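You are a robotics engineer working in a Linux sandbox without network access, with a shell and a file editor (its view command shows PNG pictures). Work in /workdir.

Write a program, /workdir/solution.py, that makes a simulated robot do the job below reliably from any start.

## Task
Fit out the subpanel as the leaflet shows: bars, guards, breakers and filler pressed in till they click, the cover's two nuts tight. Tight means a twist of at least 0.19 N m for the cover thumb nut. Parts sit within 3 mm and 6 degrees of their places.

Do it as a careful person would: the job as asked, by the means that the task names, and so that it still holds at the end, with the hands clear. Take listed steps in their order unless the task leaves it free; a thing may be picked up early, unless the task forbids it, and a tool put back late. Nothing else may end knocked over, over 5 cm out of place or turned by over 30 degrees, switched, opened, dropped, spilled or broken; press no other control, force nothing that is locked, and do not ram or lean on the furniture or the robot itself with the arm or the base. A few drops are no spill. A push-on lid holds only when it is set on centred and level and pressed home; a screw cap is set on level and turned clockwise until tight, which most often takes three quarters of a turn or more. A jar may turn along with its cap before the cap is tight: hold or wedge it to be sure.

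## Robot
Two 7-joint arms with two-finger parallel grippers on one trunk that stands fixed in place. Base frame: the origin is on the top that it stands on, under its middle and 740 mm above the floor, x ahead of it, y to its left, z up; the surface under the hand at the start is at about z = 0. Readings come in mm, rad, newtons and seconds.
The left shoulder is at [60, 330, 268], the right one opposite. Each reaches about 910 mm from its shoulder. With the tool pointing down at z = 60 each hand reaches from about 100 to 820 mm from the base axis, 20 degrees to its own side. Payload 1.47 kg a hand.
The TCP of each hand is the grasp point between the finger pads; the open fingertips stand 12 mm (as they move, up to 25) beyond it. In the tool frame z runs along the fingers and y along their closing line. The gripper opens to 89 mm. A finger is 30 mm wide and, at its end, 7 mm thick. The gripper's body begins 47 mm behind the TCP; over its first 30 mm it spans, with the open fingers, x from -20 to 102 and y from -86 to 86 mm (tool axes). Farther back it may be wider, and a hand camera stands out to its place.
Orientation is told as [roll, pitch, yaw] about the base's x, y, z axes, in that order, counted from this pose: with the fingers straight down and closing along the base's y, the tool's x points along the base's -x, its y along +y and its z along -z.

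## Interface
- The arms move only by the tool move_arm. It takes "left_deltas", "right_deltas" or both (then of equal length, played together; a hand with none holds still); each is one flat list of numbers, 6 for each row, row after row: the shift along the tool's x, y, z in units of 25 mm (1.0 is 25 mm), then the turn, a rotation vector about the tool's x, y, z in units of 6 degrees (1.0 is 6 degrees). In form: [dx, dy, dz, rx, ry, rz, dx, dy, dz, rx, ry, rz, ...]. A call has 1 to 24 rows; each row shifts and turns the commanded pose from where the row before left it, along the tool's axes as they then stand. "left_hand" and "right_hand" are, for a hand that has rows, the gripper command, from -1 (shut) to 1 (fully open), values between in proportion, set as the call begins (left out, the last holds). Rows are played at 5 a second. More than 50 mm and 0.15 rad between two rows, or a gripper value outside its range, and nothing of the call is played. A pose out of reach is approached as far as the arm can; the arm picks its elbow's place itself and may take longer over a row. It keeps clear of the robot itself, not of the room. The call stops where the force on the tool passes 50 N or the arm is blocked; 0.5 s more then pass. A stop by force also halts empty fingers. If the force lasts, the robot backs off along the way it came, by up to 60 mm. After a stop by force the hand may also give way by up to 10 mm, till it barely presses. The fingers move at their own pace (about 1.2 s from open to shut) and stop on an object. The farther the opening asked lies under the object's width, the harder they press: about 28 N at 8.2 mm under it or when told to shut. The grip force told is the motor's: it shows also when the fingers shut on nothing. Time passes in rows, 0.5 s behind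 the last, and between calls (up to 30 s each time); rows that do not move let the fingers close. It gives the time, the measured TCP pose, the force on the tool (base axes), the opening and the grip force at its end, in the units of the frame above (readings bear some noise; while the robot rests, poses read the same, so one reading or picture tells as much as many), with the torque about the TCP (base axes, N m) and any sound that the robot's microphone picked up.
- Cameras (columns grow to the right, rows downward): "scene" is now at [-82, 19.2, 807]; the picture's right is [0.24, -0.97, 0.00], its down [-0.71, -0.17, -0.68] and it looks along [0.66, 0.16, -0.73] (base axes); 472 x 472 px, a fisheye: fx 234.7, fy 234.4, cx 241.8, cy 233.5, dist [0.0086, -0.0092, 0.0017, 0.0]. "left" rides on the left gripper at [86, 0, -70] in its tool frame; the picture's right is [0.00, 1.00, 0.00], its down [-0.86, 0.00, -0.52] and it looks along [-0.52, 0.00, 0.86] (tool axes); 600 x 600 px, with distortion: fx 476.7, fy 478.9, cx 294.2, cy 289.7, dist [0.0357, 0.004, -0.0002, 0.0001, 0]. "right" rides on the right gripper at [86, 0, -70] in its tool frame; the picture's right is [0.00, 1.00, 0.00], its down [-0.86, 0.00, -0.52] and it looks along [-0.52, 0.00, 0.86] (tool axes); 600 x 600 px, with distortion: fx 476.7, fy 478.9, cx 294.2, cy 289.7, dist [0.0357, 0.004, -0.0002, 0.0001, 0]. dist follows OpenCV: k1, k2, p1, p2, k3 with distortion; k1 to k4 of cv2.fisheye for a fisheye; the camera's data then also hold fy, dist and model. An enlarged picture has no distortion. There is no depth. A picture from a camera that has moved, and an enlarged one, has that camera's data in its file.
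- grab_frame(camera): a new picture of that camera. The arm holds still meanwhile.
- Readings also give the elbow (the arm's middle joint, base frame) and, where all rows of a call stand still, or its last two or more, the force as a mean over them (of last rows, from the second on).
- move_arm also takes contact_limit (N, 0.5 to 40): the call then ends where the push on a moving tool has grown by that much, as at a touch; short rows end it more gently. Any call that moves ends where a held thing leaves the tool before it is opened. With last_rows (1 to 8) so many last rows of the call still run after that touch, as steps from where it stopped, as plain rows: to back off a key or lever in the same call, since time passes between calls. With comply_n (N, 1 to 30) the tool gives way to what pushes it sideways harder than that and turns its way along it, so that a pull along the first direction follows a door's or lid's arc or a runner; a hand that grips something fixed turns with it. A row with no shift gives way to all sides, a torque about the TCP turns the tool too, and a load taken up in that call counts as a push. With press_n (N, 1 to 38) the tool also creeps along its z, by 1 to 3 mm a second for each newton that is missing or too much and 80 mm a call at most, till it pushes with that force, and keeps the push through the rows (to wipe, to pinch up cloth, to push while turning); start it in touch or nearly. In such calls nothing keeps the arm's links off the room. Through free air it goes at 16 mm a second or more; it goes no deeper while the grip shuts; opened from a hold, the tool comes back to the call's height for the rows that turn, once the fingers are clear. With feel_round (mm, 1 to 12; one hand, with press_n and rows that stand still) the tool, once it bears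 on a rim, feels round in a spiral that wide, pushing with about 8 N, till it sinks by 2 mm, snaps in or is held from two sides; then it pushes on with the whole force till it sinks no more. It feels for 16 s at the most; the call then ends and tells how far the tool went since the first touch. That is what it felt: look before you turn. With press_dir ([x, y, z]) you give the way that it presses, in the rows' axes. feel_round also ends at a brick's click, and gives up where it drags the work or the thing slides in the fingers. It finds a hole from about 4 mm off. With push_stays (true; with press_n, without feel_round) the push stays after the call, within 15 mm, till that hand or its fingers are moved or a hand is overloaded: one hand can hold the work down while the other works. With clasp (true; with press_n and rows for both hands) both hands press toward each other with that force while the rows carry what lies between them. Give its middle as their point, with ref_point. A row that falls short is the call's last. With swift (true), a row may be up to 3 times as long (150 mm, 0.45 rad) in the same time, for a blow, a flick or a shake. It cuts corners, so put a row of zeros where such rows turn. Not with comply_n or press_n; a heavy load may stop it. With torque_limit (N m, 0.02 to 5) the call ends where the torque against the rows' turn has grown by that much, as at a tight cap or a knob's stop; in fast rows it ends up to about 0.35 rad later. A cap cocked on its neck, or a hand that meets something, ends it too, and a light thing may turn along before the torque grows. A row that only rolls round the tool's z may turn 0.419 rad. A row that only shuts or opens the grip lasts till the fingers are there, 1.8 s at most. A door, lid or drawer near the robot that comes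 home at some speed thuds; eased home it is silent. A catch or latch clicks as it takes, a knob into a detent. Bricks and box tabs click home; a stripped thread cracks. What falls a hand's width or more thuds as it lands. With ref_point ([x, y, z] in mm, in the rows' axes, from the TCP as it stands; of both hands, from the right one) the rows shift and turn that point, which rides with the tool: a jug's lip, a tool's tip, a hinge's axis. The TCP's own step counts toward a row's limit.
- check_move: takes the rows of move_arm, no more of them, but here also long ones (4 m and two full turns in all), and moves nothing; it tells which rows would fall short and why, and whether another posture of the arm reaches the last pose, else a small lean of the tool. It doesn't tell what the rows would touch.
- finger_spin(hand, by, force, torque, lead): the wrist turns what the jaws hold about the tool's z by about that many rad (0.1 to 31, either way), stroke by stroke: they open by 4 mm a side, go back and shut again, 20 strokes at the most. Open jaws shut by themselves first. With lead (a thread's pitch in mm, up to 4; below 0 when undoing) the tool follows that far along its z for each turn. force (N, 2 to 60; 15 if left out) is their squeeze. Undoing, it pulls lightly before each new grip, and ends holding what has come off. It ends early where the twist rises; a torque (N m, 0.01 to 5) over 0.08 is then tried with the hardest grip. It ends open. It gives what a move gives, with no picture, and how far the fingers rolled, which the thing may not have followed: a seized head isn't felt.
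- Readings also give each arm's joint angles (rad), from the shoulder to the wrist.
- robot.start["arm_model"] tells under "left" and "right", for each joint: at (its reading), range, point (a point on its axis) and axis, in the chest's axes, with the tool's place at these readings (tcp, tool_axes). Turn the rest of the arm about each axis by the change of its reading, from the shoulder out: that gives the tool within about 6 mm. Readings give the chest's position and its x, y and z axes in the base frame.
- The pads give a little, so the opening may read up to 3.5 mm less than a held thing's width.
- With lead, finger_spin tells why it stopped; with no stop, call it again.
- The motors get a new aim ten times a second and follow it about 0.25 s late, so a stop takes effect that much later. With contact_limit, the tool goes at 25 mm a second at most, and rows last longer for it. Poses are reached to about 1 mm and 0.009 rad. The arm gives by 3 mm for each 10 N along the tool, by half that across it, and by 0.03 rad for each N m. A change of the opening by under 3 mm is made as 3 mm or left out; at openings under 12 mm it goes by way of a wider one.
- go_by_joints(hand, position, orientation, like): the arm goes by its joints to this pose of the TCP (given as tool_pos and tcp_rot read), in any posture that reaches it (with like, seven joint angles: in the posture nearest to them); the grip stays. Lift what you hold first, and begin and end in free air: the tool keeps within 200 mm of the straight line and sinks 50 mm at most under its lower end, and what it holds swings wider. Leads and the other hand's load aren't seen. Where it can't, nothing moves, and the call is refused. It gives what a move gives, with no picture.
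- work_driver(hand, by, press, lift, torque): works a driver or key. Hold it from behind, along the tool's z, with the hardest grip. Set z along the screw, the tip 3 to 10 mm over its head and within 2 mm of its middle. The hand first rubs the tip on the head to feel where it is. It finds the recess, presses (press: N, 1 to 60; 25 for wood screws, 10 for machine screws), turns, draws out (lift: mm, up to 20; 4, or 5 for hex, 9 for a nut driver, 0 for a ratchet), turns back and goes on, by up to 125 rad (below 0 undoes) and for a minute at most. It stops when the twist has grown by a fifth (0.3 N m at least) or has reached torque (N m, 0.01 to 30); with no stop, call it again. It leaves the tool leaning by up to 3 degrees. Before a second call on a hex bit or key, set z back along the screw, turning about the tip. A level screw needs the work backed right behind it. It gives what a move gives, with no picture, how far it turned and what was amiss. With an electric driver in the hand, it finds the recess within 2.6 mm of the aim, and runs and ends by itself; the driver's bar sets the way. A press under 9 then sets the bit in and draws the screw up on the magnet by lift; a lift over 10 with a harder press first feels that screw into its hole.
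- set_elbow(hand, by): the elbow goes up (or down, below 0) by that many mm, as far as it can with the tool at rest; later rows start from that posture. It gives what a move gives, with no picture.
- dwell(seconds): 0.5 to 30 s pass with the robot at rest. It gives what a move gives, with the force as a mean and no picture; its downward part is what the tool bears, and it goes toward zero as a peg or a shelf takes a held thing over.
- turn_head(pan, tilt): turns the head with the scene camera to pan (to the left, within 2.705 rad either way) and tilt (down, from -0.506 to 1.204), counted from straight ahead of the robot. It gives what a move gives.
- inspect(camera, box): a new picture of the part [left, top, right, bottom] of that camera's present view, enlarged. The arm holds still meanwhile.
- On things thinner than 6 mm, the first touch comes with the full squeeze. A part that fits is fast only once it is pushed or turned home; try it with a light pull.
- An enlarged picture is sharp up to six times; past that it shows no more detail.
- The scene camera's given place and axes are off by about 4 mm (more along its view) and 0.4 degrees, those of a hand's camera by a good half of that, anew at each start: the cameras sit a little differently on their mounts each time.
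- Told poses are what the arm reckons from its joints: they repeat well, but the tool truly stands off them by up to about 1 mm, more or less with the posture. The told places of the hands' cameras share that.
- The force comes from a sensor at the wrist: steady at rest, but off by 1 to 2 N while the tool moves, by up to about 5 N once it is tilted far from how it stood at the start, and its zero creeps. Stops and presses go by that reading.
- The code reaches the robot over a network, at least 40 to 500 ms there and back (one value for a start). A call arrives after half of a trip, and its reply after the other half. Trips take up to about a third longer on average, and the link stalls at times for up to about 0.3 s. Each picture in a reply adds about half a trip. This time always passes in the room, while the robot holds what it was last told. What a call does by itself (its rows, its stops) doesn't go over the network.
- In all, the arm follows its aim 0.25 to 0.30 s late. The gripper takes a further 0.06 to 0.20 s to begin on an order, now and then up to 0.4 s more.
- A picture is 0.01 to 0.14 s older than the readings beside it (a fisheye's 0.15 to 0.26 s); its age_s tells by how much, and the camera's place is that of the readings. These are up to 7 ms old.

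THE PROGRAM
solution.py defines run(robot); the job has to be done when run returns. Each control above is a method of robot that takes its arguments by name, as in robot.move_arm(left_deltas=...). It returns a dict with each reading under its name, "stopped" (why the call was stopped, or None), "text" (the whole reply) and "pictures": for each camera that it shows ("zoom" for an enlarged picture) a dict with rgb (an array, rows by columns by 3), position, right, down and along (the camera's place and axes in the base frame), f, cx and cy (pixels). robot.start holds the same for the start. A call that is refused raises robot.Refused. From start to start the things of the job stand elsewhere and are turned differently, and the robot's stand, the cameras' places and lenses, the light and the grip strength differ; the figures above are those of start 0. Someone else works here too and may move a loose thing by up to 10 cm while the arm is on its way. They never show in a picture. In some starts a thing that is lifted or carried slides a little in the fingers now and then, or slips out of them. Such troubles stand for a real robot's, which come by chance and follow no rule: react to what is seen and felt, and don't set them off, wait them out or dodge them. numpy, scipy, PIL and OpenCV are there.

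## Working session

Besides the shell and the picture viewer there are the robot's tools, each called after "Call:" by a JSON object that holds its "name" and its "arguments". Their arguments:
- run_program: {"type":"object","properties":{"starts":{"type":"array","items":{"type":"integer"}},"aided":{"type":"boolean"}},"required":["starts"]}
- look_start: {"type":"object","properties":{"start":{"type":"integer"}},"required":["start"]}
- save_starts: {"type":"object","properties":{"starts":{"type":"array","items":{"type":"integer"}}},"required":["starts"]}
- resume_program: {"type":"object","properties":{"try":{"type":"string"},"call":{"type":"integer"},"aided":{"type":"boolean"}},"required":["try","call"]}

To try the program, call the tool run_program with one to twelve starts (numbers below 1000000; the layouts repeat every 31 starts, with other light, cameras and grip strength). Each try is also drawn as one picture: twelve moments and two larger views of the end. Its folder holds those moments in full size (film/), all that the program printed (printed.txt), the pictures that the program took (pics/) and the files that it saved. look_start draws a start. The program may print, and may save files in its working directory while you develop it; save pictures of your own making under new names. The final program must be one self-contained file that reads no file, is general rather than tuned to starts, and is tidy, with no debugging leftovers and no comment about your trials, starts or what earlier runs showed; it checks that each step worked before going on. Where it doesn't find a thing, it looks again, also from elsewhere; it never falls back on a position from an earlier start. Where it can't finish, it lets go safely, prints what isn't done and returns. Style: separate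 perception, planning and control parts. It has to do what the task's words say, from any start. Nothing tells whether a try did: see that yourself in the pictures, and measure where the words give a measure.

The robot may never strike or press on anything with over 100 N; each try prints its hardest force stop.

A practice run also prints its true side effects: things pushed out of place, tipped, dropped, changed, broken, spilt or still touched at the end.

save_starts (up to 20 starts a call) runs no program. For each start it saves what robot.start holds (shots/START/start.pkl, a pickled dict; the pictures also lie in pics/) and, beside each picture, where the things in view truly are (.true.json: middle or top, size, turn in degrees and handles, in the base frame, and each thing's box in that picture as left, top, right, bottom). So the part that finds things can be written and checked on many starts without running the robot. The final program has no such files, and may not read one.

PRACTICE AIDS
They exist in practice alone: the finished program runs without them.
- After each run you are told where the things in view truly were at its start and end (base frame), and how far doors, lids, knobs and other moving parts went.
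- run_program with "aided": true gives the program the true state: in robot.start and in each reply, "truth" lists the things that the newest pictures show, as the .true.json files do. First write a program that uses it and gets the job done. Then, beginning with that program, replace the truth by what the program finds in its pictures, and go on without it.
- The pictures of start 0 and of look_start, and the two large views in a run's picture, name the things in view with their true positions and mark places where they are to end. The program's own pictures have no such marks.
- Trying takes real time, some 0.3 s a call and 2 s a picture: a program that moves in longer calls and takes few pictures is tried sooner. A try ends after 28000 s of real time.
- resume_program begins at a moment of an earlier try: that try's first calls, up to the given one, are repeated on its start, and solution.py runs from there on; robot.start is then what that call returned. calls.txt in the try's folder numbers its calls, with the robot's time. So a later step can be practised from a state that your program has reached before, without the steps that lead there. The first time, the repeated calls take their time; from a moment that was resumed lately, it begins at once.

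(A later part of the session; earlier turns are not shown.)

```bash
cd /workdir; ls; wc -l src/*; ls dev; ls -d tries/* 2>/dev/null | tail -15
```

```text
data
dev
mockout
pics
runs
shots
solution.py
src
src_bak1
src_bak2
src_bak3
src_bak4
src_bak5
src_bak6
src_bak7
src_bak8
start0
states
   184 src/a_geometry.py
   226 src/b_models.py
   184 src/c_matching.py
   445 src/d_scene.py
   158 src/d_tumbled.py
    77 src/e_kinematics.py
   480 src/f_planner.py
   211 src/g_control.py
   219 src/h_scout.py
   214 src/i_handling.py
   140 src/j_job.py
  2538 total
base.py
build.py
carry.py
data.py
dev_list.py
dev_list2.py
dimfit.py
drops.py
ed.py
exp1.py
exp10.py
exp11.py
exp12.py
exp12_full.py
exp13.py
exp2.py
exp3.py
exp4.py
exp5.py
exp6.py
exp7.py
exp8.py
exp9.py
hook.py
ids.py
kin.py
lg.sh
lib.py
mock.py
mockall.sh
mont.py
pic.py
sweep.py
t_detect.py
t_hand.py
t_leaf.py
t_nut.py
t_pick.py
t_plan.py
t_rests.py
t_rum.py
t_vet.py
t_why.py
tri.py
x_ctl.py
xbuild.sh
```

```bash
cd /workdir; cat src/f_planner.py
```

```text
# =============================================================================
# Planning, part 2: room for the gripper, grips, places to turn a part over, routes
# =============================================================================

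Move = namedtuple("Move", "side grip opening goal final")  # goal: the thing's pose when it is let go
Route = namedtuple("Route", "lift waypoints")  # straight up to lift, then by the joints through (pose, joints)

TRUNK = 68  # how near to the axis of an arm's trunk the robot lets a gripper come

# Postures to try, counted from the upright one: with the wrist rolled, with the wrist flipped outward, with the elbow out
POSTURES = np.array([[0] * 7] + [[s * swing, lean, s * roll, fold, s * twist, bend, s * spin] for swing, lean, roll, fold, twist, bend, spin in (
    (0, 0, 0, 0, 0.9, 0, 0), (0.9, -0.5, -0.7, 0.9, 2.6, -1.65, -2.6), (-0.63, -0.9, 0.9, 0.9, 0.6, 0, -0.54)) for s in (1, -1)])


@functools.cache
def gripper_points(*widths):
    """Points on the fingers, and on the rest of the gripper, at these openings."""
    return (surface([solid for width in widths for solid in fingers(width)], 5),
            surface([solid for width in widths for solid in hand(width)], 12))


@functools.cache
def gripper_hull(width):
    """Fewer points, for the room that the robot keeps round its gripper."""
    return surface(fingers(width) + hand(max(width, 55)), 22)


@functools.cache
def skin(kind, spacing=10):
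    return surface(kind.shape.solids, spacing)


def swept(load):
    """Points in the tool's frame that a held thing may take up if it turns a little between the pads."""
    return np.vstack([apply(about_pads(turn(Y, angle)) @ load.pose, skin(load.kind)) for angle in (-0.22, 0, 0.22)])


def backed_off(tools, height):
    """Tool poses drawn back along the pads till they are so much higher: straight up, where the fingers close level."""
    tools = np.array(tools, float)
    way = Z - tools[..., 2:3, 1] * tools[..., :3, 1]
    tools[..., :3, 3] += height * way / np.maximum(way[..., 2:], 0.1)
    return tools


class Relief:
    """The height of whatever stands on each cell of the table."""

    def __init__(self, world, but=None):
        self.height = np.zeros(world.clear.shape, np.float32)
        layers = []
        for thing in world.things:
            for solid in thing.kind.bulk if thing is not but else ():
                corners = apply(thing.pose, solid)
                top = corners[:, 2].max()
                if thing.kind in (LEAFLET, MAST):  # these slant
                    cloud = (corners[:, None] + np.linspace(0, 1, 60)[:, None, None, None] * (corners - corners[:, None])).reshape(-1, 3)
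                    layers += [(z, cloud[cloud[:, 2] > z - 15]) for z in np.arange(top, 0, -15)]
                else:
                    layers.append((top, corners))
        for top, corners in sorted(layers, key=first):
            stamp(self.height, corners, float(top))
        for area, patch in blobs(world.strange):
            if area > 25000:  # something large, which may reach on beyond the mat that was seen
                patch = patch | (cv2.distanceTransform(np.uint8(~patch), cv2.DIST_L2, 3) * CELL < 120) & ~world.inland & ~world.clear
            self.height[patch] = np.maximum(self.height[patch], 280 if area > 25000 else 100 if area > 6000 else 75 if area > 900 else 20)
        self.widened = {}

    def over(self, points, margin):
        """How high each point is over everything within margin mm of it sideways."""
        if margin not in self.widened:
            self.widened[margin] = widen(self.height, margin / CELL)
        return points[..., 2] - self.widened[margin][cells(points)]

    def admits(self, tools, widths, sideways=2, below=2):
        """For each tool pose: whether the gripper, at these openings, keeps so far beside or over everything."""
        free = np.ones(len(tools), bool)
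        for stride in (16, 1):
            for points, more in zip(gripper_points(*widths), (0, 4)):
                for some in np.array_split(np.nonzero(free)[0], 1 + free.sum() // (400 * stride)):
                    free[some] = self.over(apply_each(tools[some], points[::stride]), sideways + more).min(1) > below + more
        return free

    def lets_in(self, tools, widths, sideways):
        """For each tool pose: whether the gripper has room there and on its way in."""
        free = self.admits(tools, widths, sideways, min(2, sideways + 1))
        for height in (10, 25, 45):
            some = free & (np.abs(tools[:, 2, 1]) > 0.1)
            free[some] = self.admits(backed_off(tools[some], height), widths[1:], sideways)
        return free


@functools.lru_cache(1)
def all_grips(kind):
    """Every way to pinch such a thing: arrays of tool poses, widths, firmness and a number for each direction."""
    tools, widths, firmness = [], [], []
    weight = np.average([solid.mean(0) for solid in kind.shape.solids], 0, [ConvexHull(solid).volume for solid in kind.shape.solids])
    for (axis, solid), angle in itertools.product(kind.pinches, np.arange(48) * 7.5 * DEG):
        low, high, across = solid.min(0), solid.max(0), np.eye(3)[axis]
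        middle, width = (low + high) / 2, high[axis] - low[axis]
        if width > WIDEST - 10:
            continue
        face = np.stack(np.meshgrid(*[[0] if k == axis else np.arange(-half + 1.5, half - 1, 1.5)
                                      for k, half in enumerate((high - low) / 2)]), -1).reshape(-1, 3)
        ahead = apply(turn(across, angle), np.roll(across, 1))
        aside = np.cross(across, ahead)
        u, v, centre = face @ aside, face @ ahead, (weight - middle) @ np.transpose([aside, ahead])
        offsets, depths = np.arange(-45, 46, 2.5), v.min() + np.arange(3, 36, 1.5)
        beside, within = (np.abs(u - offsets[:, None]) < PAD - 1) * 1.0, (v < depths[:, None]).T * 1.0
        count = np.maximum(beside @ within, 1e-3)
        lever = np.hypot(beside * u @ within / count - centre[0], beside * v @ within / count - centre[1])
        firm = np.log(np.minimum(count * 2.25, 300) / 300) - lever / 80
        proud = skin(kind, 2) - middle  # what stands out over the faces has to stay clear of the fingers
        proud = proud[np.abs(proud @ across) > width / 2 + 1]
        clash = (np.abs(proud @ aside - offsets[:, None]) < PAD + 2.5) * 1.0 @ ((proud @ ahead)[:, None] < depths + 2.5)
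        i, j = np.nonzero((count > min(18, 0.5 * len(face))) & (clash == 0))
        for s in SIDES:
            some = np.tile(pose(rotation=np.transpose([s * aside, s * across, ahead])), (len(i), 1, 1)).astype(np.float32)
            some[:, :3, 3] = middle + offsets[i, None] * aside + (depths[j, None] - fingertip(width)) * ahead
            tools.append(some)
            widths.append(np.full(len(i), width))
            firmness.append(firm[i, j])
    if kind is NUT:  # it can be pinched from any side
        rolls = np.float32(kind.twins[:18:3])
        tools, widths, firmness = [roll @ some for roll in rolls for some in tools], widths * len(rolls), firmness * len(rolls)
    family = [np.full(len(some), number) for number, some in enumerate(tools)]
    return [np.concatenate(values) for values in (tools, widths, firmness, family)]


def lowest_point(T, grips, widths):
    """How high over the table the gripper's lowest corner is, for grips on a thing in this pose."""
    heights = np.zeros(len(grips))
    for width in np.unique(widths):
        corners = np.vstack(fingers(width) + [solid + (0, 0, 3) for solid in hand(min(width + 14, WIDEST))])
        up = T[2] @ grips[widths == width]
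        heights[widths == width] = (up[:, :3] @ corners[ConvexHull(corners).vertices].T).min(1) + up[:, 3]
    return heights


def aloft(T, grip):
    """A held thing's pose on the table, raised as far as the gripper needs to keep off the table."""
    return raised(T, max(0, 2.6 - lowest_point(T, grip.tool[None], np.array([grip.width]))[0]))


def grip_number(kind, number):
    tools, widths, _, _ = all_grips(kind)
    return Grip(pose(tools[number, :3, 3], Rotation.from_matrix(tools[number, :3, :3]).as_matrix()), float(widths[number]))


@functools.cache
def fits_round(kind, up, number, opening):
    """Whether the open gripper slides in past a thing that lies with this side up."""
    tool = grip_number(kind, number).tool
    outside, up = apply(tool, np.vstack(gripper_points(opening))), unit(up - (up @ tool[:3, 1]) * tool[:3, 1])
    outside = outside[norm(np.cross(outside - kind.middle, up)) < kind.radius + 5]
    return not kind.shape.hides(1e5 * up, outside, min(2, (opening - grip_number(kind, number).width) / 4)).any()


def halfway(a, b):
    """A posture about halfway between two, if possible one in which the wrist isn't straight."""
    return max((a + share * (b - a) for share in (0.5, 0.38, 0.62, 0.25, 0.75)), key=lambda joints: min(abs(joints[5]), 0.2))


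def wander(a, b, free, allowed):
    """A path between two postures by way of random ones, grown from both ends; or None."""
    rng, trees = np.random.default_rng(0), ([[a]], [[b]])
    for k in range(800):
        mine, theirs = trees[k % 2], trees[1 - k % 2]
        path = mine[rng.integers(len(mine))]
        via = path[-1] + rng.normal(0, 0.3, 7)
        if allowed(via) and free(path[-1], via):
            mine.append(path + [via])
            other = min(theirs, key=lambda branch: norm(branch[-1] - via))
            if free(via, other[-1]):
                rest, path = (mine[-1] + other[::-1])[::-1 if k % 2 else 1], [a]
                while len(rest) > 1:  # leave out what isn't needed
                    rest = rest[next((n for n in range(len(rest) - 1, 1, -1) if free(rest[0], rest[n])), 1):]
                    path.append(rest[0])
                return path
    return None


class Planner:
    def __init__(self, start, world):
        self.world, self.arms = world, {side: Kinematics(start, side) for side in ("left", "right")}
        self.refused = []  # (side, tool pose) that the robot would not or could not take

    # ---- reach

    def link_room(self, side, joints, relief):
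        """How far the forearm and the wrist could sink."""
        forearm, wrist = self.arms[side].spine(joints)
        return np.minimum(relief.over(forearm, 56).min(1) - 62, relief.over(wrist, 46).min(1) - 52)

    def self_room(self, side, joints, width):
        """How far the forearm, the wrist and the gripper keep from the mast and from the trunks of both arms."""
        arm, other = self.arms[side], next(arm for name, arm in self.arms.items() if name != side)
        tools, pivots, axes = arm.forward(joints)
        shoulder = (pivots[:, 1] - 50 * axes[:, 1])[:, None]  # the housing that stands out beside the upper arm
        room = []
        for points, radius in ((np.hstack(arm.spine(joints)), 50), (apply_each(tools, gripper_hull(width)), 0)):
            mast = np.hypot(points[..., 0] + (points[..., 2] - 85) / 9, points[..., 1]) - 40
            trunk = norm(points[..., :2] - other.base) - np.interp(points[..., 2] + radius, (150, 200), (TRUNK, 105))
            own = np.hypot(norm(points[..., :2] - arm.base), np.maximum(0, points[..., 2] - 268)) - (54 if radius else TRUNK)
            room.append(np.min([mast, trunk, own, norm(points - shoulder) - (56 if radius else 72)], (0, 2)) - radius)
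        return np.minimum(*room)

    def off_trunks(self, tools, width):
        """How much nearer to the arms' trunks the robot would let the gripper come."""
        room = np.full(len(tools), np.inf)
        for arm in self.arms.values():
            near = norm(tools[:, :2, 3] - arm.base) < 250
            room[near] = norm(apply_each(tools[near], gripper_hull(width))[..., :2] - arm.base).min(1) - TRUNK
        return room

    def reach(self, side, tools, relief, width, rise=70):
        """Joint angles for tool poses, and how awkward each is: infinite if the arm can't go there and rise from there."""
        arm, tools = self.arms[side], np.reshape(tools, (-1, 4, 4))
        best, least = np.zeros((len(tools), 7)), np.full(len(tools), np.inf)
        radius = norm(tools[:, :2, 3] - 150 * tools[:, :2, 2] - arm.base)
        for change in POSTURES:
            flipped = abs(change[4]) > 2
            todo = np.nonzero((least > 1.0) & (radius < 290) if flipped else np.isinf(least) & (radius < 760))[0]
            if not len(todo):
                continue
            joints, low_ok = arm.solve(tools[todo], wrap(arm.upright_posture(tools[todo]) + change), 30, not change[2])
            above, high_ok = arm.solve(raised(tools[todo], rise), joints, 8, False)
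            spare = np.minimum(*(np.minimum(q - arm.low, arm.high - q).min(1) for q in (joints, above)))
            bent = np.minimum(np.abs(joints[:, 5]), np.abs(above[:, 5]))
            room = np.minimum(self.self_room(side, joints, width), self.self_room(side, above, width))
            good = low_ok & high_ok & (np.abs(above - joints).max(1) < 0.8) & (spare > 0.005)
            good &= (room > 0) & (self.link_room(side, joints, relief) > 0) & (np.abs(joints[:, 2]) < 1.4) & (joints[:, 1] > -1.15)
            cost = 3 * np.maximum(0, [0.4 - bent, 0.3 - spare, 0.9 - joints[:, 3], 0.5 - room / 60]).sum(0) + 0.4 * flipped
            better = good & (cost < least[todo])
            best[todo[better]], least[todo[better]] = joints[better], cost[better]
        strikes = np.zeros(len(tools))
        for T in [T for other, T in self.refused if other == side]:
            apart, turned = norm(tools[:, :3, 3] - T[:3, 3]), np.abs(tools[:, :3, :3] - T[:3, :3]).max(1)
            least[(apart < (40 if norm(T[:2, 3] - arm.base) > 200 else 4)) & (turned.max(1) < 0.1)] = np.inf
            strikes += (apart < 40) * np.maximum(0, 1 - turned[:, 2] / 0.4)  # the same posture but for the hand's roll
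        return best, np.where(strikes < 2.5, least + strikes, np.inf)

    def viewpoints(self, side, point, distance, joints, tilts=(0.0, 0.35, 0.6)):
        """Tool poses from which the hand's camera looks at a point, the handiest first."""
        relief, tools, costs = Relief(self.world), [], []
        for tilt, yaw in itertools.product(tilts, np.arange(12) * 30 * DEG):
            tool = hanging((0, 0, 0), yaw, 0.5434 - tilt)
            camera = tool @ CAMERA
            tools.append(pose(point - distance * camera[:3, 2] - camera[:3, 3]) @ tool)
            costs.append(2 * (tilt - tilts[0]) ** 2)
        tools = np.array(tools)
        postures, awkward = self.reach(side, tools, relief, WIDEST, 20)
        costs = costs + awkward + 0.1 * norm(postures - joints)
        eyes = (tools @ CAMERA)[:, None, :3, 3]
        in_sight = relief.over(point + np.linspace(0.3, 1, 30)[:, None] * (eyes - point), 30).min(1) > 0
        costs = np.where(relief.admits(tools, (WIDEST,), 12, 17), costs + 3 * ~in_sight, np.inf)
        return [tools[k] for k in np.argsort(costs) if np.isfinite(costs[k])]

    def nearest_sides(self, point):
        return sorted(self.arms, key=lambda side: norm(point[:2] - self.arms[side].base) - 250 * (side == "left"))

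    def handy_sides(self):
        """The arms that can work in the box without stretching."""
        box = self.world.box.middle
        best, other = self.nearest_sides(box)
        return (best, other) if norm(box[:2] - self.arms[other].base) < 600 else (best,)

    # ---- routes

    def shaft(self, side, tool, joints, width):
        """The poses straight over this one that the arm can rise through, with their joint angles."""
        tools = np.array([raised(tool, by) for by in range(0, 400, 10)])
        postures, ok = self.arms[side].solve(tools, joints, 14, False)
        room = self.self_room(side, postures, width)
        ok &= (room > min(0, room[0]) - 1) & (np.abs(np.diff(postures, axis=0, prepend=postures[:1])).max(1) < 0.25)
        return list(zip(tools, postures))[:1 + np.cumprod(ok[1:]).sum()]

    def stages(self, side, a, b):
        """Cuts a move by the joints into pieces that keep the tool near a straight line; gives their ends."""
        path = self.arms[side].forward(np.linspace(a, b, 9))[0][:, :3, 3]
        straight = norm(path - np.linspace(path[0], path[-1], 9)).max() < 120 and path[:, 2].min() > path[(0, -1), 2].min() - 25
        if straight and np.abs(b - a)[:6].max() < 1.5:
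            return [b]
        return self.stages(side, a, halfway(a, b)) + self.stages(side, halfway(a, b), b)

    def route(self, side, tool, joints, goal, width, load=None, may_rise=True):
        """A way from a pose to somewhere straight over the goal; load: a held thing, with its pose in the tool's frame."""
        relief, arm, width = Relief(self.world), self.arms[side], 5 * round(width / 5)
        cloud = np.vstack(gripper_points(min(width + 4, WIDEST)) + ((swept(load),) if load else ()))

        def headroom(postures):
            points = apply_each(arm.forward(postures)[0], cloud)
            return np.min([relief.over(points, 14).min(1) - 15, self.link_room(side, postures, relief) - 5,
                           self.self_room(side, postures, width) - 10], 0)

        def free(a, b):
            room = headroom(np.linspace(a, b, 4 + int(np.abs(b - a).max() / 0.05)))
            return room.min() >= min(0, room[0], room[-1]) - 1

        def lifted(shaft, height):
            points = apply(shaft[0][0], cloud)
            by = max(height - points[:, 2].min(), min(130 - points[:, 2].min(), 20 - relief.over(points, 14).min()))
            return shaft[int(np.clip(math.ceil(by / 10), 0, len(shaft) - 1))]

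        targets = [target[0] for target, awkward in (self.reach(side, goal, relief, width, rise) for rise in (70, 20)) if np.isfinite(awkward[0])]
        if not targets:
            return None
        up, down = self.shaft(side, tool, joints, width)[:None if may_rise else 1], self.shaft(side, goal, targets[0], width)

        def along(path, start, end):
            stages = [stage for p, q in zip(path, path[1:]) for stage in self.stages(side, p, q)]
            return Route(start, list(zip(list(arm.forward(stages)[0][:-1]) + [end], stages)))

        for height in (80, 125, 180, 250, 320):
            (start, a), (end, b) = lifted(up, height), lifted(down, height)
            in_turn = [np.where(np.repeat(order, (1, 5, 1)), a, b) for order in itertools.product((0, 1), repeat=3)][1:-1]
            drawn_in = [np.array([(1 - share) * a[0] + share * b[0], shoulder, 0, elbow, 0, 1.0, (1 - roll) * a[6] + roll * b[6]])
                        for shoulder, elbow in ((0.0, 2.0), (-0.3, 2.0), (0.1, 1.5)) for share, roll in ((0.5, 0.5), (0, 0), (1, 1), (0, 1), (1, 0))]
            for path in [[a, b]] + [[a, via, b] for via in in_turn * bool(load) + drawn_in if height > 80]:
                if all(free(p, q) for p, q in zip(path, path[1:])):
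                    return along(path, start, end)
        (start, a), (end, b) = lifted(up, 180), lifted(down, 180)
        path = wander(a, b, free, lambda via: abs(via[5]) > 0.35 and (via > arm.low).all() and (via < arm.high).all() and headroom(via)[0] > 10)
        return path and along(path, start, end)

    # ---- moves

    def final_moves(self, kind, T, step, relief):
        """Grips that take a part from where it lies straight to its seat, the best first."""
        seat, found = self.world.box.pose @ step.seat, []
        twins = kind.twins[:len(kind.twins) // 2] if kind is NUT else kind.twins
        grips = [(twin, grip, number) for number, grip in enumerate(step.grips) for twin in twins]
        picks = np.array([T @ twin @ grip.tool for twin, grip, _ in grips])
        sets = np.array([seat @ grip.tool for grip in step.grips])
        width, upright = step.grips[0].width, (picks[:, 2, 2] < 0.01) & (np.abs(picks[:, 2, 1]) < 0.75)
        crowded = relief.over(apply_each(sets, gripper_points(width)[1]), 4).min(1) < 2
        for extra, side in itertools.product((14, 8), self.handy_sides()):
            opening = max(width + extra, 18)
            usable = np.nonzero(relief.lets_in(picks, (width, opening), 4 if extra > 8 else 2) & upright)[0]
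            if len(usable):
                before, pick_cost = self.reach(side, picks[usable], relief, opening)
                after, set_cost = self.reach(side, sets, relief, width + 6)
                for k, posture, cost in zip(usable, before, pick_cost):
                    twin, grip, number = grips[k]
                    cost += set_cost[number] + 0.08 * norm(after[number] - posture) + norm(grip.tool[:2, 3]) / 40
                    if np.isfinite(cost) and not crowded[number]:
                        move = Move(side, Grip(twin @ grip.tool, width), opening, seat @ inverse(twin), True)
                        found.append((cost + (extra < 14) + 0.5 * (side == "right"), move))
        return [move for _, move in sorted(found, key=first)]

    def pickable(self, kind, T, rest, relief, sides, each=1):
        """(cost, side, grip, opening) for grips that can take a thing where it lies and set it down in this rest.

        So many grips are tried from each direction; with more than one, also tight ones and those that let go just over the mat.
        """
        tools, widths, firmness, family = all_grips(kind)
        at_pick, at_rest = T[2] @ tools, rest[2] @ tools
        keep = np.nonzero((at_pick[:, 2] < 0.01) & (at_rest[:, 2] < 0.01) & (np.abs(at_pick[:, 1]) < 0.75) & (np.abs(at_rest[:, 1]) < 0.1))[0]
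        before, after = (lowest_point(P, tools[keep], widths[keep]) for P in (T, rest))
        usable = (before > 2.5) & (after > 2.5) if each == 1 else (before > 1.5) & (after > -10)
        keep, spare = keep[usable], np.minimum(before, after)[usable]
        costs = -firmness[keep] - 0.05 * np.minimum(spare, 8) + 0.2 * np.maximum(0, 2.5 - spare)
        costs += 0.25 * (2 + at_pick[keep, 2] + at_rest[keep, 2]) ** 2 + at_pick[keep, 1] ** 2
        order = np.argsort(costs)
        if each == 1:
            order = order[np.unique(np.column_stack([family[keep[order]], np.floor(tools[keep[order], :3, 3] / 5)]), axis=0, return_index=True)[1]]
        keep, costs, options = keep[order], costs[order], []
        ups, served = [tuple(P[2, :3].round(2)) for P in (T, rest)], Counter()
        for width, extra in itertools.product(np.unique(widths[keep]).tolist(), (14, 8) if each == 1 else (14, 8, 5)):
            opening, found = min(width + extra, WIDEST), []
            some = np.nonzero((widths[keep] == width) & ~np.isin(family[keep], [n for n in served if served[n] == each]))[0]
            some = some[relief.lets_in(T @ tools[keep[some]], (width, opening), 2 * (extra // 6))]
            aside = self.off_trunks(T @ tools[keep[some]], opening)
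            some, cost = some[aside > 0], (costs[some] + np.maximum(0, 1 - aside / 15) + 0.4 * (extra < 14) + (extra < 8))[aside > 0]
            tries = Counter()
            for k in np.argsort(cost):
                number = keep[some[k]]
                tries[family[number]] += 1
                if served[family[number]] < each and tries[family[number]] < 25 and all(fits_round(kind, up, number, opening) for up in ups):
                    served[family[number]] += 1
                    found.append((cost[k], grip_number(kind, number)))
            for side in sides if found else ():
                _, awkward = self.reach(side, [T @ grip.tool for _, grip in found], relief, opening)
                options += [(cost + 0.5 * more + 0.6 * (side == "right"), side, grip, opening)
                            for (cost, grip), more in zip(found, awkward) if np.isfinite(more)]
        return sorted(options, key=first)

    def places(self, side, kind, rest, grip, opening, near, relief):
        """Poses in this rest, on bare mat, in which the held thing can be set down; the best first."""
        world, base = self.world, self.arms[side].base
        held = aloft(rest, grip) @ grip.tool
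        footprint = norm(apply(rest, kind.shape.corners)[:, :2]).max()
        bare = (world.clear | (relief.height == 0) & ~world.strange & (norm(CELLS - near[:2]) < kind.radius)) & (relief.height == 0)
        free = cv2.distanceTransform((widen(widen(bare, 2), -2) & world.table).astype(np.uint8), cv2.DIST_L2, 5)[::8, ::8] * CELL - footprint
        spots = np.dstack([CELLS[::8, ::8], np.zeros(free.shape)])
        distance = norm(spots[..., :2] - base)
        usable = (free > 15) & (distance > 220) & (distance < 720) & (spots[..., 0] > 120) & world.station(spots)
        usable &= widen(world.table, -(footprint + 35) / CELL)[::8, ::8] > 0
        spots, free, distance = spots[usable], free[usable], distance[usable]
        costs = (norm(spots - near) + norm(spots - world.box.pose[:3, 3])) / 700
        costs += np.maximum(0, [(45 - free) / 30, (distance - 600) / 150, (300 - distance) / 100, (280 - spots[:, 0]) / 120]).sum(0)
        yaws = np.arange(24) * 15 * DEG
        costs = costs[:, None] + np.zeros(len(yaws))
        if held[2, 2] > -0.75:  # a tool that lies nearly level has to point away from the shoulder
            turned = np.abs(wrap(heading(held[:3, 2]) + yaws - np.arctan2(*(spots[:, :2] - base).T[::-1])[:, None]))
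            costs += np.where((turned < 110 * DEG) & (distance[:, None] > 330), np.maximum(0, 520 - distance[:, None]) / 150, np.inf)
        order = np.argsort(costs, None)[:np.isfinite(costs).sum()]
        for batch in np.array_split(order, 1 + len(order) // 500) if len(order) else ():
            i, j = np.unravel_index(batch, costs.shape)
            frames = np.array([flat(*spots[a, :2], yaws[b]) for a, b in zip(i, j)])
            roomy = np.nonzero(relief.admits(frames @ held, (grip.width, opening), 8))[0]
            if len(roomy):
                _, awkward = self.reach(side, frames[roomy] @ held, relief, opening)
                for k in np.argsort(costs[i, j][roomy] + awkward)[:np.isfinite(awkward).sum()]:
                    yield frames[roomy[k]] @ rest

    def moves(self, thing, step):
        """First moves of the ways to bring a part to its seat, the shortest ways first."""
        kind, relief = thing.kind, Relief(self.world, thing)
        rests = {tuple((rest @ twin)[2, :3].round(2)): (number, rest @ twin)
                 for number, rest in enumerate(kind.rests) for twin in kind.twins[::-(-len(kind.twins) // 4)]}.values()
        failures = Counter()  # how often a rest has led nowhere with so many moves left

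        @functools.cache
        def options(key, each):
            T, sides = np.reshape(key, (4, 4)), self.handy_sides() if each == 1 else self.arms
            found = [(cost + 0.3 * (number > 0) + 0.3 * (number == kind.rest_of(T)), number, rest, *way)
                     for number, rest in rests for cost, *way in self.pickable(kind, T, rest, relief, sides, each)[:6]]
            return sorted(found, key=first)

        def search(T, left, each):
            if not left:
                yield from self.final_moves(kind, T, step, relief)
                return
            patience = 24 if left == 1 else 3
            for _, number, rest, side, grip, opening in options(tuple(T.flat), each):
                tried, places = [], self.places(side, kind, rest, grip, opening, apply(T, kind.middle), relief)
                for goal in places if failures[number, left] < patience else ():
                    if failures[number, left] >= patience or len(tried) >= patience / 2:
                        break
                    if all(norm(goal[:3, 3] - other[:3, 3]) > 80 or np.abs(goal - other)[:3, :3].max() > 0.4 for other in tried):
                        tried.append(goal)
                        if next(search(goal, left - 1, each), None):
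                            yield Move(side, grip, opening, goal, False)
                        else:
                            failures[number, left] += 1

        for each, detours in ((1, 0), (1, 1), (1, 2), (1, 3), (8, 1), (8, 2), (8, 3)):
            failures.clear()
            yield from search(thing.pose, detours, each)

    def finishing_move(self, step):
        """The move that only makes fast a part which already sits on its seat, or None."""
        seat, relief = self.world.box.pose @ step.seat, Relief(self.world)
        for side in self.handy_sides():
            _, awkward = self.reach(side, [raised(seat @ grip.tool, 25) for grip in step.grips], relief, 20)
            if np.isfinite(awkward.min()):
                grip = step.grips[awkward.argmin()]
                return Move(side, grip, grip.width + 8, seat, True)
        return None

    def moves_away(self, thing, point):
        """Moves that take a part, as it lies, out of the way of a point."""
        kind, relief = thing.kind, Relief(self.world, thing)
        rest = kind.grounded(thing.pose)
        for _, side, grip, opening in self.pickable(kind, thing.pose, rest, relief, self.handy_sides())[:4]:
            goal = next((T for T in self.places(side, kind, rest, grip, opening, thing.middle, relief) if norm(T[:3, 3] - point) > 190), None)
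            if goal is not None:
                yield Move(side, grip, opening, goal, False)

    def choices(self, things, step):
        """(part, move) for first moves with one of these parts; then for moves that clear the room round the first."""
        for thing in things:
            yield from ((thing, move) for move in self.moves(thing, step))
        point = things[0].middle
        for other in sorted(self.world.things, key=lambda other: norm(other.middle - point)):
            if other.loose and other is not things[0] and norm(other.middle - point) < other.kind.radius + 70:
                yield from ((other, move) for move in self.moves_away(other, point))
```

```bash
cd /workdir; cat src/g_control.py src/h_scout.py
```

```text
# =============================================================================
# Control: the arms' moves, grips and pictures
# =============================================================================


GIVE, SKEW = 0.55, 0.35  # how far the arm gives, in mm for each newton, and what share of that it goes astray


class Setback(Exception):
    """Something went otherwise than planned; where is the spot that needs a new look, if any."""

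    def __init__(self, reason, where=None):
        super().__init__(reason)
        self.where = where


class Obstacle(Setback):
    """The arm or the tool met something on its way."""


class Arm:
    def __init__(self, robot, side):
        self.robot, self.side = robot, side
        self.mount, self.calibrated = np.eye(4), False
        self.base = np.array(robot.start["arm_model"][side]["point"][0][:2])
        self.clicked, self.tare = False, np.zeros(3)
        self._note(robot.start)
        self.aim = self.tool  # the commanded pose, from which the rows of a move count

    def _note(self, reply):
        def reading(name):
            return reply[f"{self.side}_{name}"]
        self.tool = tool_pose(reading("tool_pos"), reading("tcp_rot"))
        self.joints, self.width = np.array(reading("joint angles")), reading("width")
        self.force, self.torque = np.array(reading("ft_force")), np.array(reading("torque"))
        self.stopped, self.text = reply["stopped"] or "", reply["text"]
        self.clicked |= "snap" in str(reply.get("heard"))

    def _call(self, control, **arguments):
        try:
            reply = getattr(self.robot, control)(**arguments)
        except self.robot.Refused as refusal:
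            self.stopped = ""
            raise Setback(f"the robot refused a move: {refusal}") from None
        self._note(reply)
        return reply

    def _play(self, rows, width=None, **options):
        if width is not None:
            options[f"{self.side}_hand"] = float(np.clip(2 * width / WIDEST - 1, -1, 1))
        options = {name: value for name, value in options.items() if value is not None}
        self._call("move_arm", **{f"{self.side}_deltas": np.ravel(rows).tolist()}, **options)

    def _rows(self, goal, step, swing=0.1):
        """Rows that lead straight to a pose."""
        change = inverse(self.aim) @ goal
        twist = rotvec(change)
        count = max(1, math.ceil(max(norm(change[:3, 3]) / step, norm(twist) / swing)))
        return [[*Rotation.from_rotvec(-twist * k / count).apply(change[:3, 3] / count / 25), *(twist / count / (6 * DEG))]
                for k in range(count)]

    def _check_arrival(self, goal, push=0.0):
        miss = norm(self.tool[:3, 3] - goal[:3, 3]) - GIVE * push
        self.aim = goal if miss < 3 and not self.stopped else self.tool
        if self.stopped:
            raise (Setback if "left the tool" in self.stopped else Obstacle)(self.stopped, self.tool[:3, 3])
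        if miss > 8:
            raise Obstacle(f"a move fell short by {miss:.0f} mm")

    def _verdict(self, goal):
        try:
            return self.robot.check_move(**{f"{self.side}_deltas": np.ravel(self._rows(goal, 100, 0.5)).tolist()})["text"]
        except self.robot.Refused:
            return ""

    def can_reach(self, goal):
        """Whether the robot would go straight to this pose."""
        return "every row is in reach" in self._verdict(goal)

    def can_take(self, goal):
        """Whether the robot has any posture for this pose."""
        return "no clear posture" not in self._verdict(goal)

    def line(self, goal, step=25.0, touch=None):
        """Goes straight to a pose. With touch, it stops where it meets so many newtons, and tells whether it did."""
        rows, before = self._rows(goal, step), self.force
        for k in range(0, len(rows), 24):
            self._play(rows[k:k + 24], contact_limit=touch)
            if self.stopped:
                break
        if touch and "as much as was asked" in self.stopped:
            way = unit(goal[:3, 3] - self.aim[:3, 3])
            self.aim = pose(self.aim[:3, 3] + way * (way @ (self.tool[:3, 3] - self.aim[:3, 3])), goal[:3, :3])
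            return True
        self._check_arrival(goal, norm(self.force - before) if touch else 0)
        return False

    def rise(self, by, **options):
        return self.line(raised(self.aim, by), **options)

    def sink(self, goal):
        """Sinks through what should be free air."""
        start = self.aim
        if self.line(goal, 5, 8):
            self.line(pose(30 * unit(start[:3, 3] - goal[:3, 3])) @ self.aim)
            raise Obstacle("something is in the way", goal[:3, 3])

    def swing(self, goal, joints):
        """Goes by the joints to a pose, in the posture nearest to these angles."""
        self._call("go_by_joints", hand=self.side, position=goal[:3, 3].tolist(), orientation=tool_angles(goal), like=joints.tolist())
        self._check_arrival(goal)

    def grip(self, width):
        self._play([[0] * 6], width)

    def settle(self, goal):
        """Goes to a pose, and makes up for what the readings show it to be off sideways."""
        self.line(goal)
        for _ in range(2):
            miss = (goal - self.tool)[:2, 3]
            if norm(miss) > 0.3:
                self.line(shift(*miss) @ self.aim)

    def press(self, forces):
        """Leans on what the tool touches with each of these forces in turn, straight down, till it clicks."""
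        outward = np.append(unit(self.tool[:2, 3] - self.base), 0)
        give = GIVE * (np.eye(3) + SKEW * (np.outer(outward, Z) + np.outer(Z, outward)))
        for force in forces:
            if not self.clicked:
                goal = pose(-give @ (force * Z - self.force + self.tare)) @ self.aim
                self._play(self._rows(goal, 3))
                self.aim = self.tool if self.stopped else goal
        relaxed = pose(self.tool[:3, 3], self.aim[:3, :3])
        self._play(self._rows(relaxed, 10))
        self.aim = self.tool if self.stopped else relaxed

    def touch(self, goal, step, force):
        """Goes slowly toward a pose till it meets something; tells whether it did."""
        self.tare = self.force
        return self.line(goal, step, force)

    def spin(self, by, **options):
        """Turns what is between the fingers; tells how far."""
        reply = self._call("finger_spin", hand=self.side, by=by, **options)
        self.aim = self.tool
        return reply["fingers rolled"]

    def picture(self, box=(5, 5, 595, 595)):
        reply = self.robot.inspect(camera=self.side, box=[int(value) for value in box])
        self.clicked |= "snap" in str(reply.get("heard"))
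        return View(reply["pictures"]["zoom"], self.side, self.mount)


class Body:
    """Both arms, moved one at a time along planned routes."""

    def __init__(self, robot, planner):
        self.planner, self.arms = planner, {side: Arm(robot, side) for side in planner.arms}
        self.load = None  # a thing in the working hand, with its pose in the tool's frame

    def parking(self, side):
        base = self.planner.arms[side].base
        return hanging((base[0], base[1] + math.copysign(500, base[1]), 380), math.copysign(math.pi / 2, base[1]))

    def park(self, arm):
        if norm(arm.tool[:3, 3] - self.parking(arm.side)[:3, 3]) > 30:
            self.planner.refused[:] = [entry for entry in self.planner.refused if entry[1][2, 3] < 370]
            self.travel(arm, self.parking(arm.side))

    def use(self, side):
        """This arm, with the other out of its way."""
        for arm in self.arms.values():
            if arm.side != side:
                self.park(arm)
        return self.arms[side]

    def swing(self, arm, goal, joints, cuts=4):
        """Goes by the joints to a pose; where the robot finds no way there, in shorter stages."""
        try:
            arm.swing(goal, joints)
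        except Setback as setback:
            if "no way" not in str(setback) or not cuts:
                raise
            via = halfway(arm.joints, joints)
            self.swing(arm, self.planner.arms[arm.side].forward(via)[0][0], via, cuts - 1)
            self.swing(arm, goal, joints, cuts - 1)

    def travel(self, arm, goal, width=None, may_rise=True):
        """Brings the tool to a free place straight over a pose that it can reach from there, with the fingers at this opening."""
        route = self.planner.route(arm.side, arm.aim, arm.joints, goal, width or arm.width, self.load, may_rise)
        if route and route.lift[2, 3] > arm.aim[2, 3] + 1:
            try:
                arm.line(route.lift)
            except Setback:
                if arm.stopped:
                    raise
                return self.travel(arm, goal, width, False)
        try:
            if route is None:
                raise Setback("there is no route")
            if width and abs(width - arm.width) > 3:
                arm.grip(width)
            for waypoint in route.waypoints:
                self.swing(arm, *waypoint)
            if arm.aim[2, 3] > goal[2, 3] + 1 and not arm.can_reach(goal):
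                raise Setback("a pose is out of reach")
        except Setback as setback:
            if setback.where is None:
                self.planner.refused.append((arm.side, goal))
            raise

# =============================================================================
# Looking: where to point the cameras, and when
# =============================================================================


@functools.cache
def finger_shape(width):
    return Shape(fingers(width) + hand(width)[:2], piece=100.0)


class Lost(Setback):
    """A part is found nowhere."""


class Scout:
    def __init__(self, body):
        self.body, self.planner, self.world = body, body.planner, body.planner.world

    def view(self, arm, *box):
        """A picture, with all that is known to hide things in it."""
        view, load = arm.picture(*box), self.body.load
        view.blockers = [(finger_shape(round(arm.width)), view.tool)] + [(t.kind.shape, t.pose) for t in self.world.things if not t.loose]
        if load:
            view.blockers.append((load.kind.shape, view.tool @ load.pose))
        return view

    def closer(self, arm, view, point, reach=80.0):
        """An enlarged picture of what lies within reach of a point."""
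        half = np.clip(reach * view.f / apply(inverse(view.pose), point)[2], 50, 295)
        middle = np.clip(view.project(point), half + 2, 598 - half)
        return self.view(arm, (*(middle - half), *(middle + half)))

    def aim(self, point, distance, sides, choose=lambda tools: tools, **options):
        """Points a hand's camera at a spot, and gives that arm."""
        for side in sides:
            for tool in choose(self.planner.viewpoints(side, point, distance, self.body.arms[side].joints, **options))[:3]:
                try:
                    arm = self.body.use(side)
                    self.body.travel(arm, tool, WIDEST)
                    if arm.aim[2, 3] > tool[2, 3] + 1:
                        arm.line(tool)
                    return arm
                except Setback:
                    continue
        raise Setback("no camera gets a view of the place")

    def sweep(self):
        """Finders for pictures from high over the whole table."""
        finders = []
        for side, headings in (("right", (35, -10)), ("left", (-75, -25, 25, 65, 105))):
            arm = self.body.use(side)
            for angle in np.multiply(headings, DEG):
                tool = hanging((0, 0, 0), angle, 0.5434)
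                eye = apply(flat(*self.planner.arms[side].base, angle), (400, 0, 540))
                try:
                    self.body.travel(arm, pose(eye - (tool @ CAMERA)[:3, 3]) @ tool)
                    finders.append(self.world.read(self.view(arm)))
                except Setback:
                    continue
        return finders

    def survey(self):
        """Finds the box, the leaflet and the cover, and notes where else something stands."""
        for arm in self.body.arms.values():
            with contextlib.suppress(Setback):
                arm.rise(max(0, 420 - arm.aim[2, 3]))
        world, finders = self.world, self.sweep()
        world.box = world.find_large(BOX, finders)
        if not world.box:
            raise Setback("the subpanel isn't in sight")
        leaflet = world.find_large(LEAFLET, finders, world.box.pose @ shift(y=300))
        for reach in (25, 5) if leaflet else ():  # in one picture alone, its print passes for its edge
            leaflet.pose = fit_on_table([finder.view for finder in finders], LEAFLET, leaflet.pose, reach)[0]
        world.find_large(COVER, finders)
        for finder in finders:
            world.update(finder)

    def around(self, point, distance, tilts, side):
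        """Pictures of a place from as many different sides as there are tilts."""
        views = []

        def most_different(tools):
            return sorted(tools, key=lambda tool: -min((norm(rotvec(inverse(view.tool) @ tool)) for view in views), default=0))
        for tilt in tilts:
            with contextlib.suppress(Setback):
                views.append(self.view(self.aim(point, distance, [side], most_different, tilts=(tilt,))))
        if len(views) < 2:
            raise Setback("the place can't be seen from enough sides")
        return views

    def calibrate(self, side):
        """Measures how a hand's camera sits on its mount, by the box as seen from several sides."""
        arm, world = self.body.arms[side], self.world
        if arm.calibrated or side not in self.planner.handy_sides():
            return
        views = self.around(apply(world.box.pose, (0, 0, 30)), 340, (0.0, 0.5, 0.2, 0.55), side)
        change, mount, match = calibrate(views, [world.box] + world.fitted)
        if match.support < 0.2:
            raise Setback("the box doesn't look as expected")
        if not any(other.calibrated for other in self.body.arms.values()):
            world.box.pose = change @ world.box.pose
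        arm.mount, arm.calibrated = mount, True

    def sides_for(self, point, distance):
        """The arms whose cameras can look at a point; the first is made ready for it."""
        sides = [side for side in self.planner.nearest_sides(point) if self.planner.viewpoints(side, point, distance, np.zeros(7))]
        if not sides:
            raise Setback("no camera gets a view of the place")
        self.calibrate(sides[0])
        return sides

    def look(self, point, distance=330.0, doubted=()):
        """Brings what is known round a spot up to date, finding the doubted things anew; gives the arm and its picture."""
        arm = self.aim(point, distance, self.sides_for(point, distance))
        view = self.view(arm)
        self.world.things[:] = [thing for thing in self.world.things if thing not in doubted]
        self.world.update(self.world.read(view), functools.partial(self.closer, arm, view))
        return arm, view

    def explore(self, enough):
        """Looks where parts may lie, till enough() is true."""
        visited = []
        while not enough() and len(visited) < 16:
            spot = self.world.unexplored(visited)
            if spot is None:
                break
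            visited.append(spot)
            try:
                self.look(spot, 380)
            except Setback:
                continue
        return enough()

    def rummage(self, kind, point, reach=140, doubted=None):
        """Looks from all sides for a part that may lie in any pose near a point; it may be one whose pose is doubted."""
        things, point, distance = self.world.things, np.append(point[:2], 35), 440 if kind is COVER else 300
        with contextlib.suppress(Setback):
            views = self.around(point, distance, (0.0, 0.5, 0.45, 0.55, 0.4), self.sides_for(point, distance)[0])
            others = [thing for thing in things if thing is not doubted]
            merit, T = Rummage(views, self.world.mats, others, kind, point, reach).best([doubted.pose] if doubted else [])
            if merit > 0.65 and doubted:
                doubted.pose = T
            elif merit > 0.65:
                things.append(Thing(kind, T))

    def search(self, kind, count=1, spot=None):
        """Looks till so many such parts are known: by the spot where one went, on the mat, in the box, then everywhere."""
        world, box, seen = self.world, self.world.box.middle, self.world.clear.copy()

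        def enough():
            return len(world.of_kind(kind)) >= count

        def comb_mat():
            yield self.explore(enough)
            for puzzle in world.puzzles_near(box if spot is None else spot)[:3]:
                yield self.rummage(kind, puzzle, 60)

        def efforts():
            yield
            if spot is not None:
                if norm((spot - box)[:2]) < 200:
                    yield self.rummage(kind, box + 0.4 * (spot - box))
                world.forget(spot, 280)
            yield from comb_mat()
            for thing in [world.box] + (world.of_kind(COVER) if kind is not COVER else []):
                yield self.rummage(kind, thing.middle)
            world.forget(box, math.inf)
            for finder in self.sweep():
                world.update(finder)
            yield from comb_mat()
        found = any(enough() for _ in efforts())
        world.clear |= seen & ~world.strange
        if not found:
            raise Lost(f"a {kind.name} isn't in sight")

    def review(self, point):
        """A new look round a spot where something went amiss, and a close one at each part there."""
        world, point = self.world, np.append(point[:2], 10)
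        world.things[:] = [thing for thing in world.things if not thing.loose or thing.on_mat or norm((thing.middle - point)[:2]) > 150]
        covers = [thing for thing in world.of_kind(COVER) if norm(thing.middle - point) < 120]
        world.forget(point, 140)
        arm, view = self.look(point, 480 if covers else 330, covers)
        for thing in [t for t in world.things if t.loose and t.kind in PARTS and norm(t.middle - point) < 70 and t.on_mat]:
            kind = thing.kind
            finder = world.enlarged(self.closer(arm, view, thing.middle, kind.radius + 20), thing)
            found = finder.identify(finder.view.project(thing.middle), PARTS, [(kind, kind.rest_of(thing.pose))])
            merit, seen = finder.rate(kind, thing.pose)
            if found and found[0] > merit + 0.02:
                merit, seen = found
            thing.kind, thing.pose = seen.kind, seen.pose
            if merit < 0.1:
                world.things.remove(thing)

    def confirm(self, arm, thing):
        """From just over a thing: its pose as this arm sees it, or None if it lies so differently that a new plan is due."""
        kind, view = thing.kind, self.view(arm)
        if view.blocked(apply(thing.pose, kind.shape.middle)).mean() > 0.75:
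            return thing.pose
        merit, seen = fit_lying(view, kind, thing.pose, 6)
        for reach, alias, margin in [(20, None, 0.05)] + [(3, alias, 0.015 + 0.04 * thing.revisions) for alias in kind.aliases] if thing.on_mat else ():
            other = fit_lying(view, kind, thing.pose if alias is None else seen @ alias, reach)
            if other[0] > merit + margin:
                merit, seen = other
        if merit < max(0.2, (0.42 if thing.on_mat else 0.3) - 0.07 * thing.troubles):
            raise Setback("the part has moved", thing.middle)
        moved, thing.pose = kind.gap(seen, thing.pose), raised(seen, thing.middle[2] - apply(seen, kind.middle)[2])
        if thing.on_mat:
            thing.kind = Finder(view, self.world.mats[arm.side]).best_sort(kind, seen, 6)
        if moved < 12 and thing.kind is kind:
            return seen
        thing.revisions += 1
        return None

    def off_seat(self, arm, kind, seat):
        """How far a thing that was let go stands off its seat."""
        spread = (0.4, 0.4, 3, 0.003, 0.003, 1e-4) if kind is NUT else (2, 2, 3, 3 / kind.radius, 3 / kind.radius, 2 / kind.radius)
        change, match = fit_near([self.view(arm)], [Thing(kind, seat)], apply(seat, kind.middle), spread, 8)
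        return kind.gap(change @ seat, seat) if match.support > 0.3 else math.inf
```

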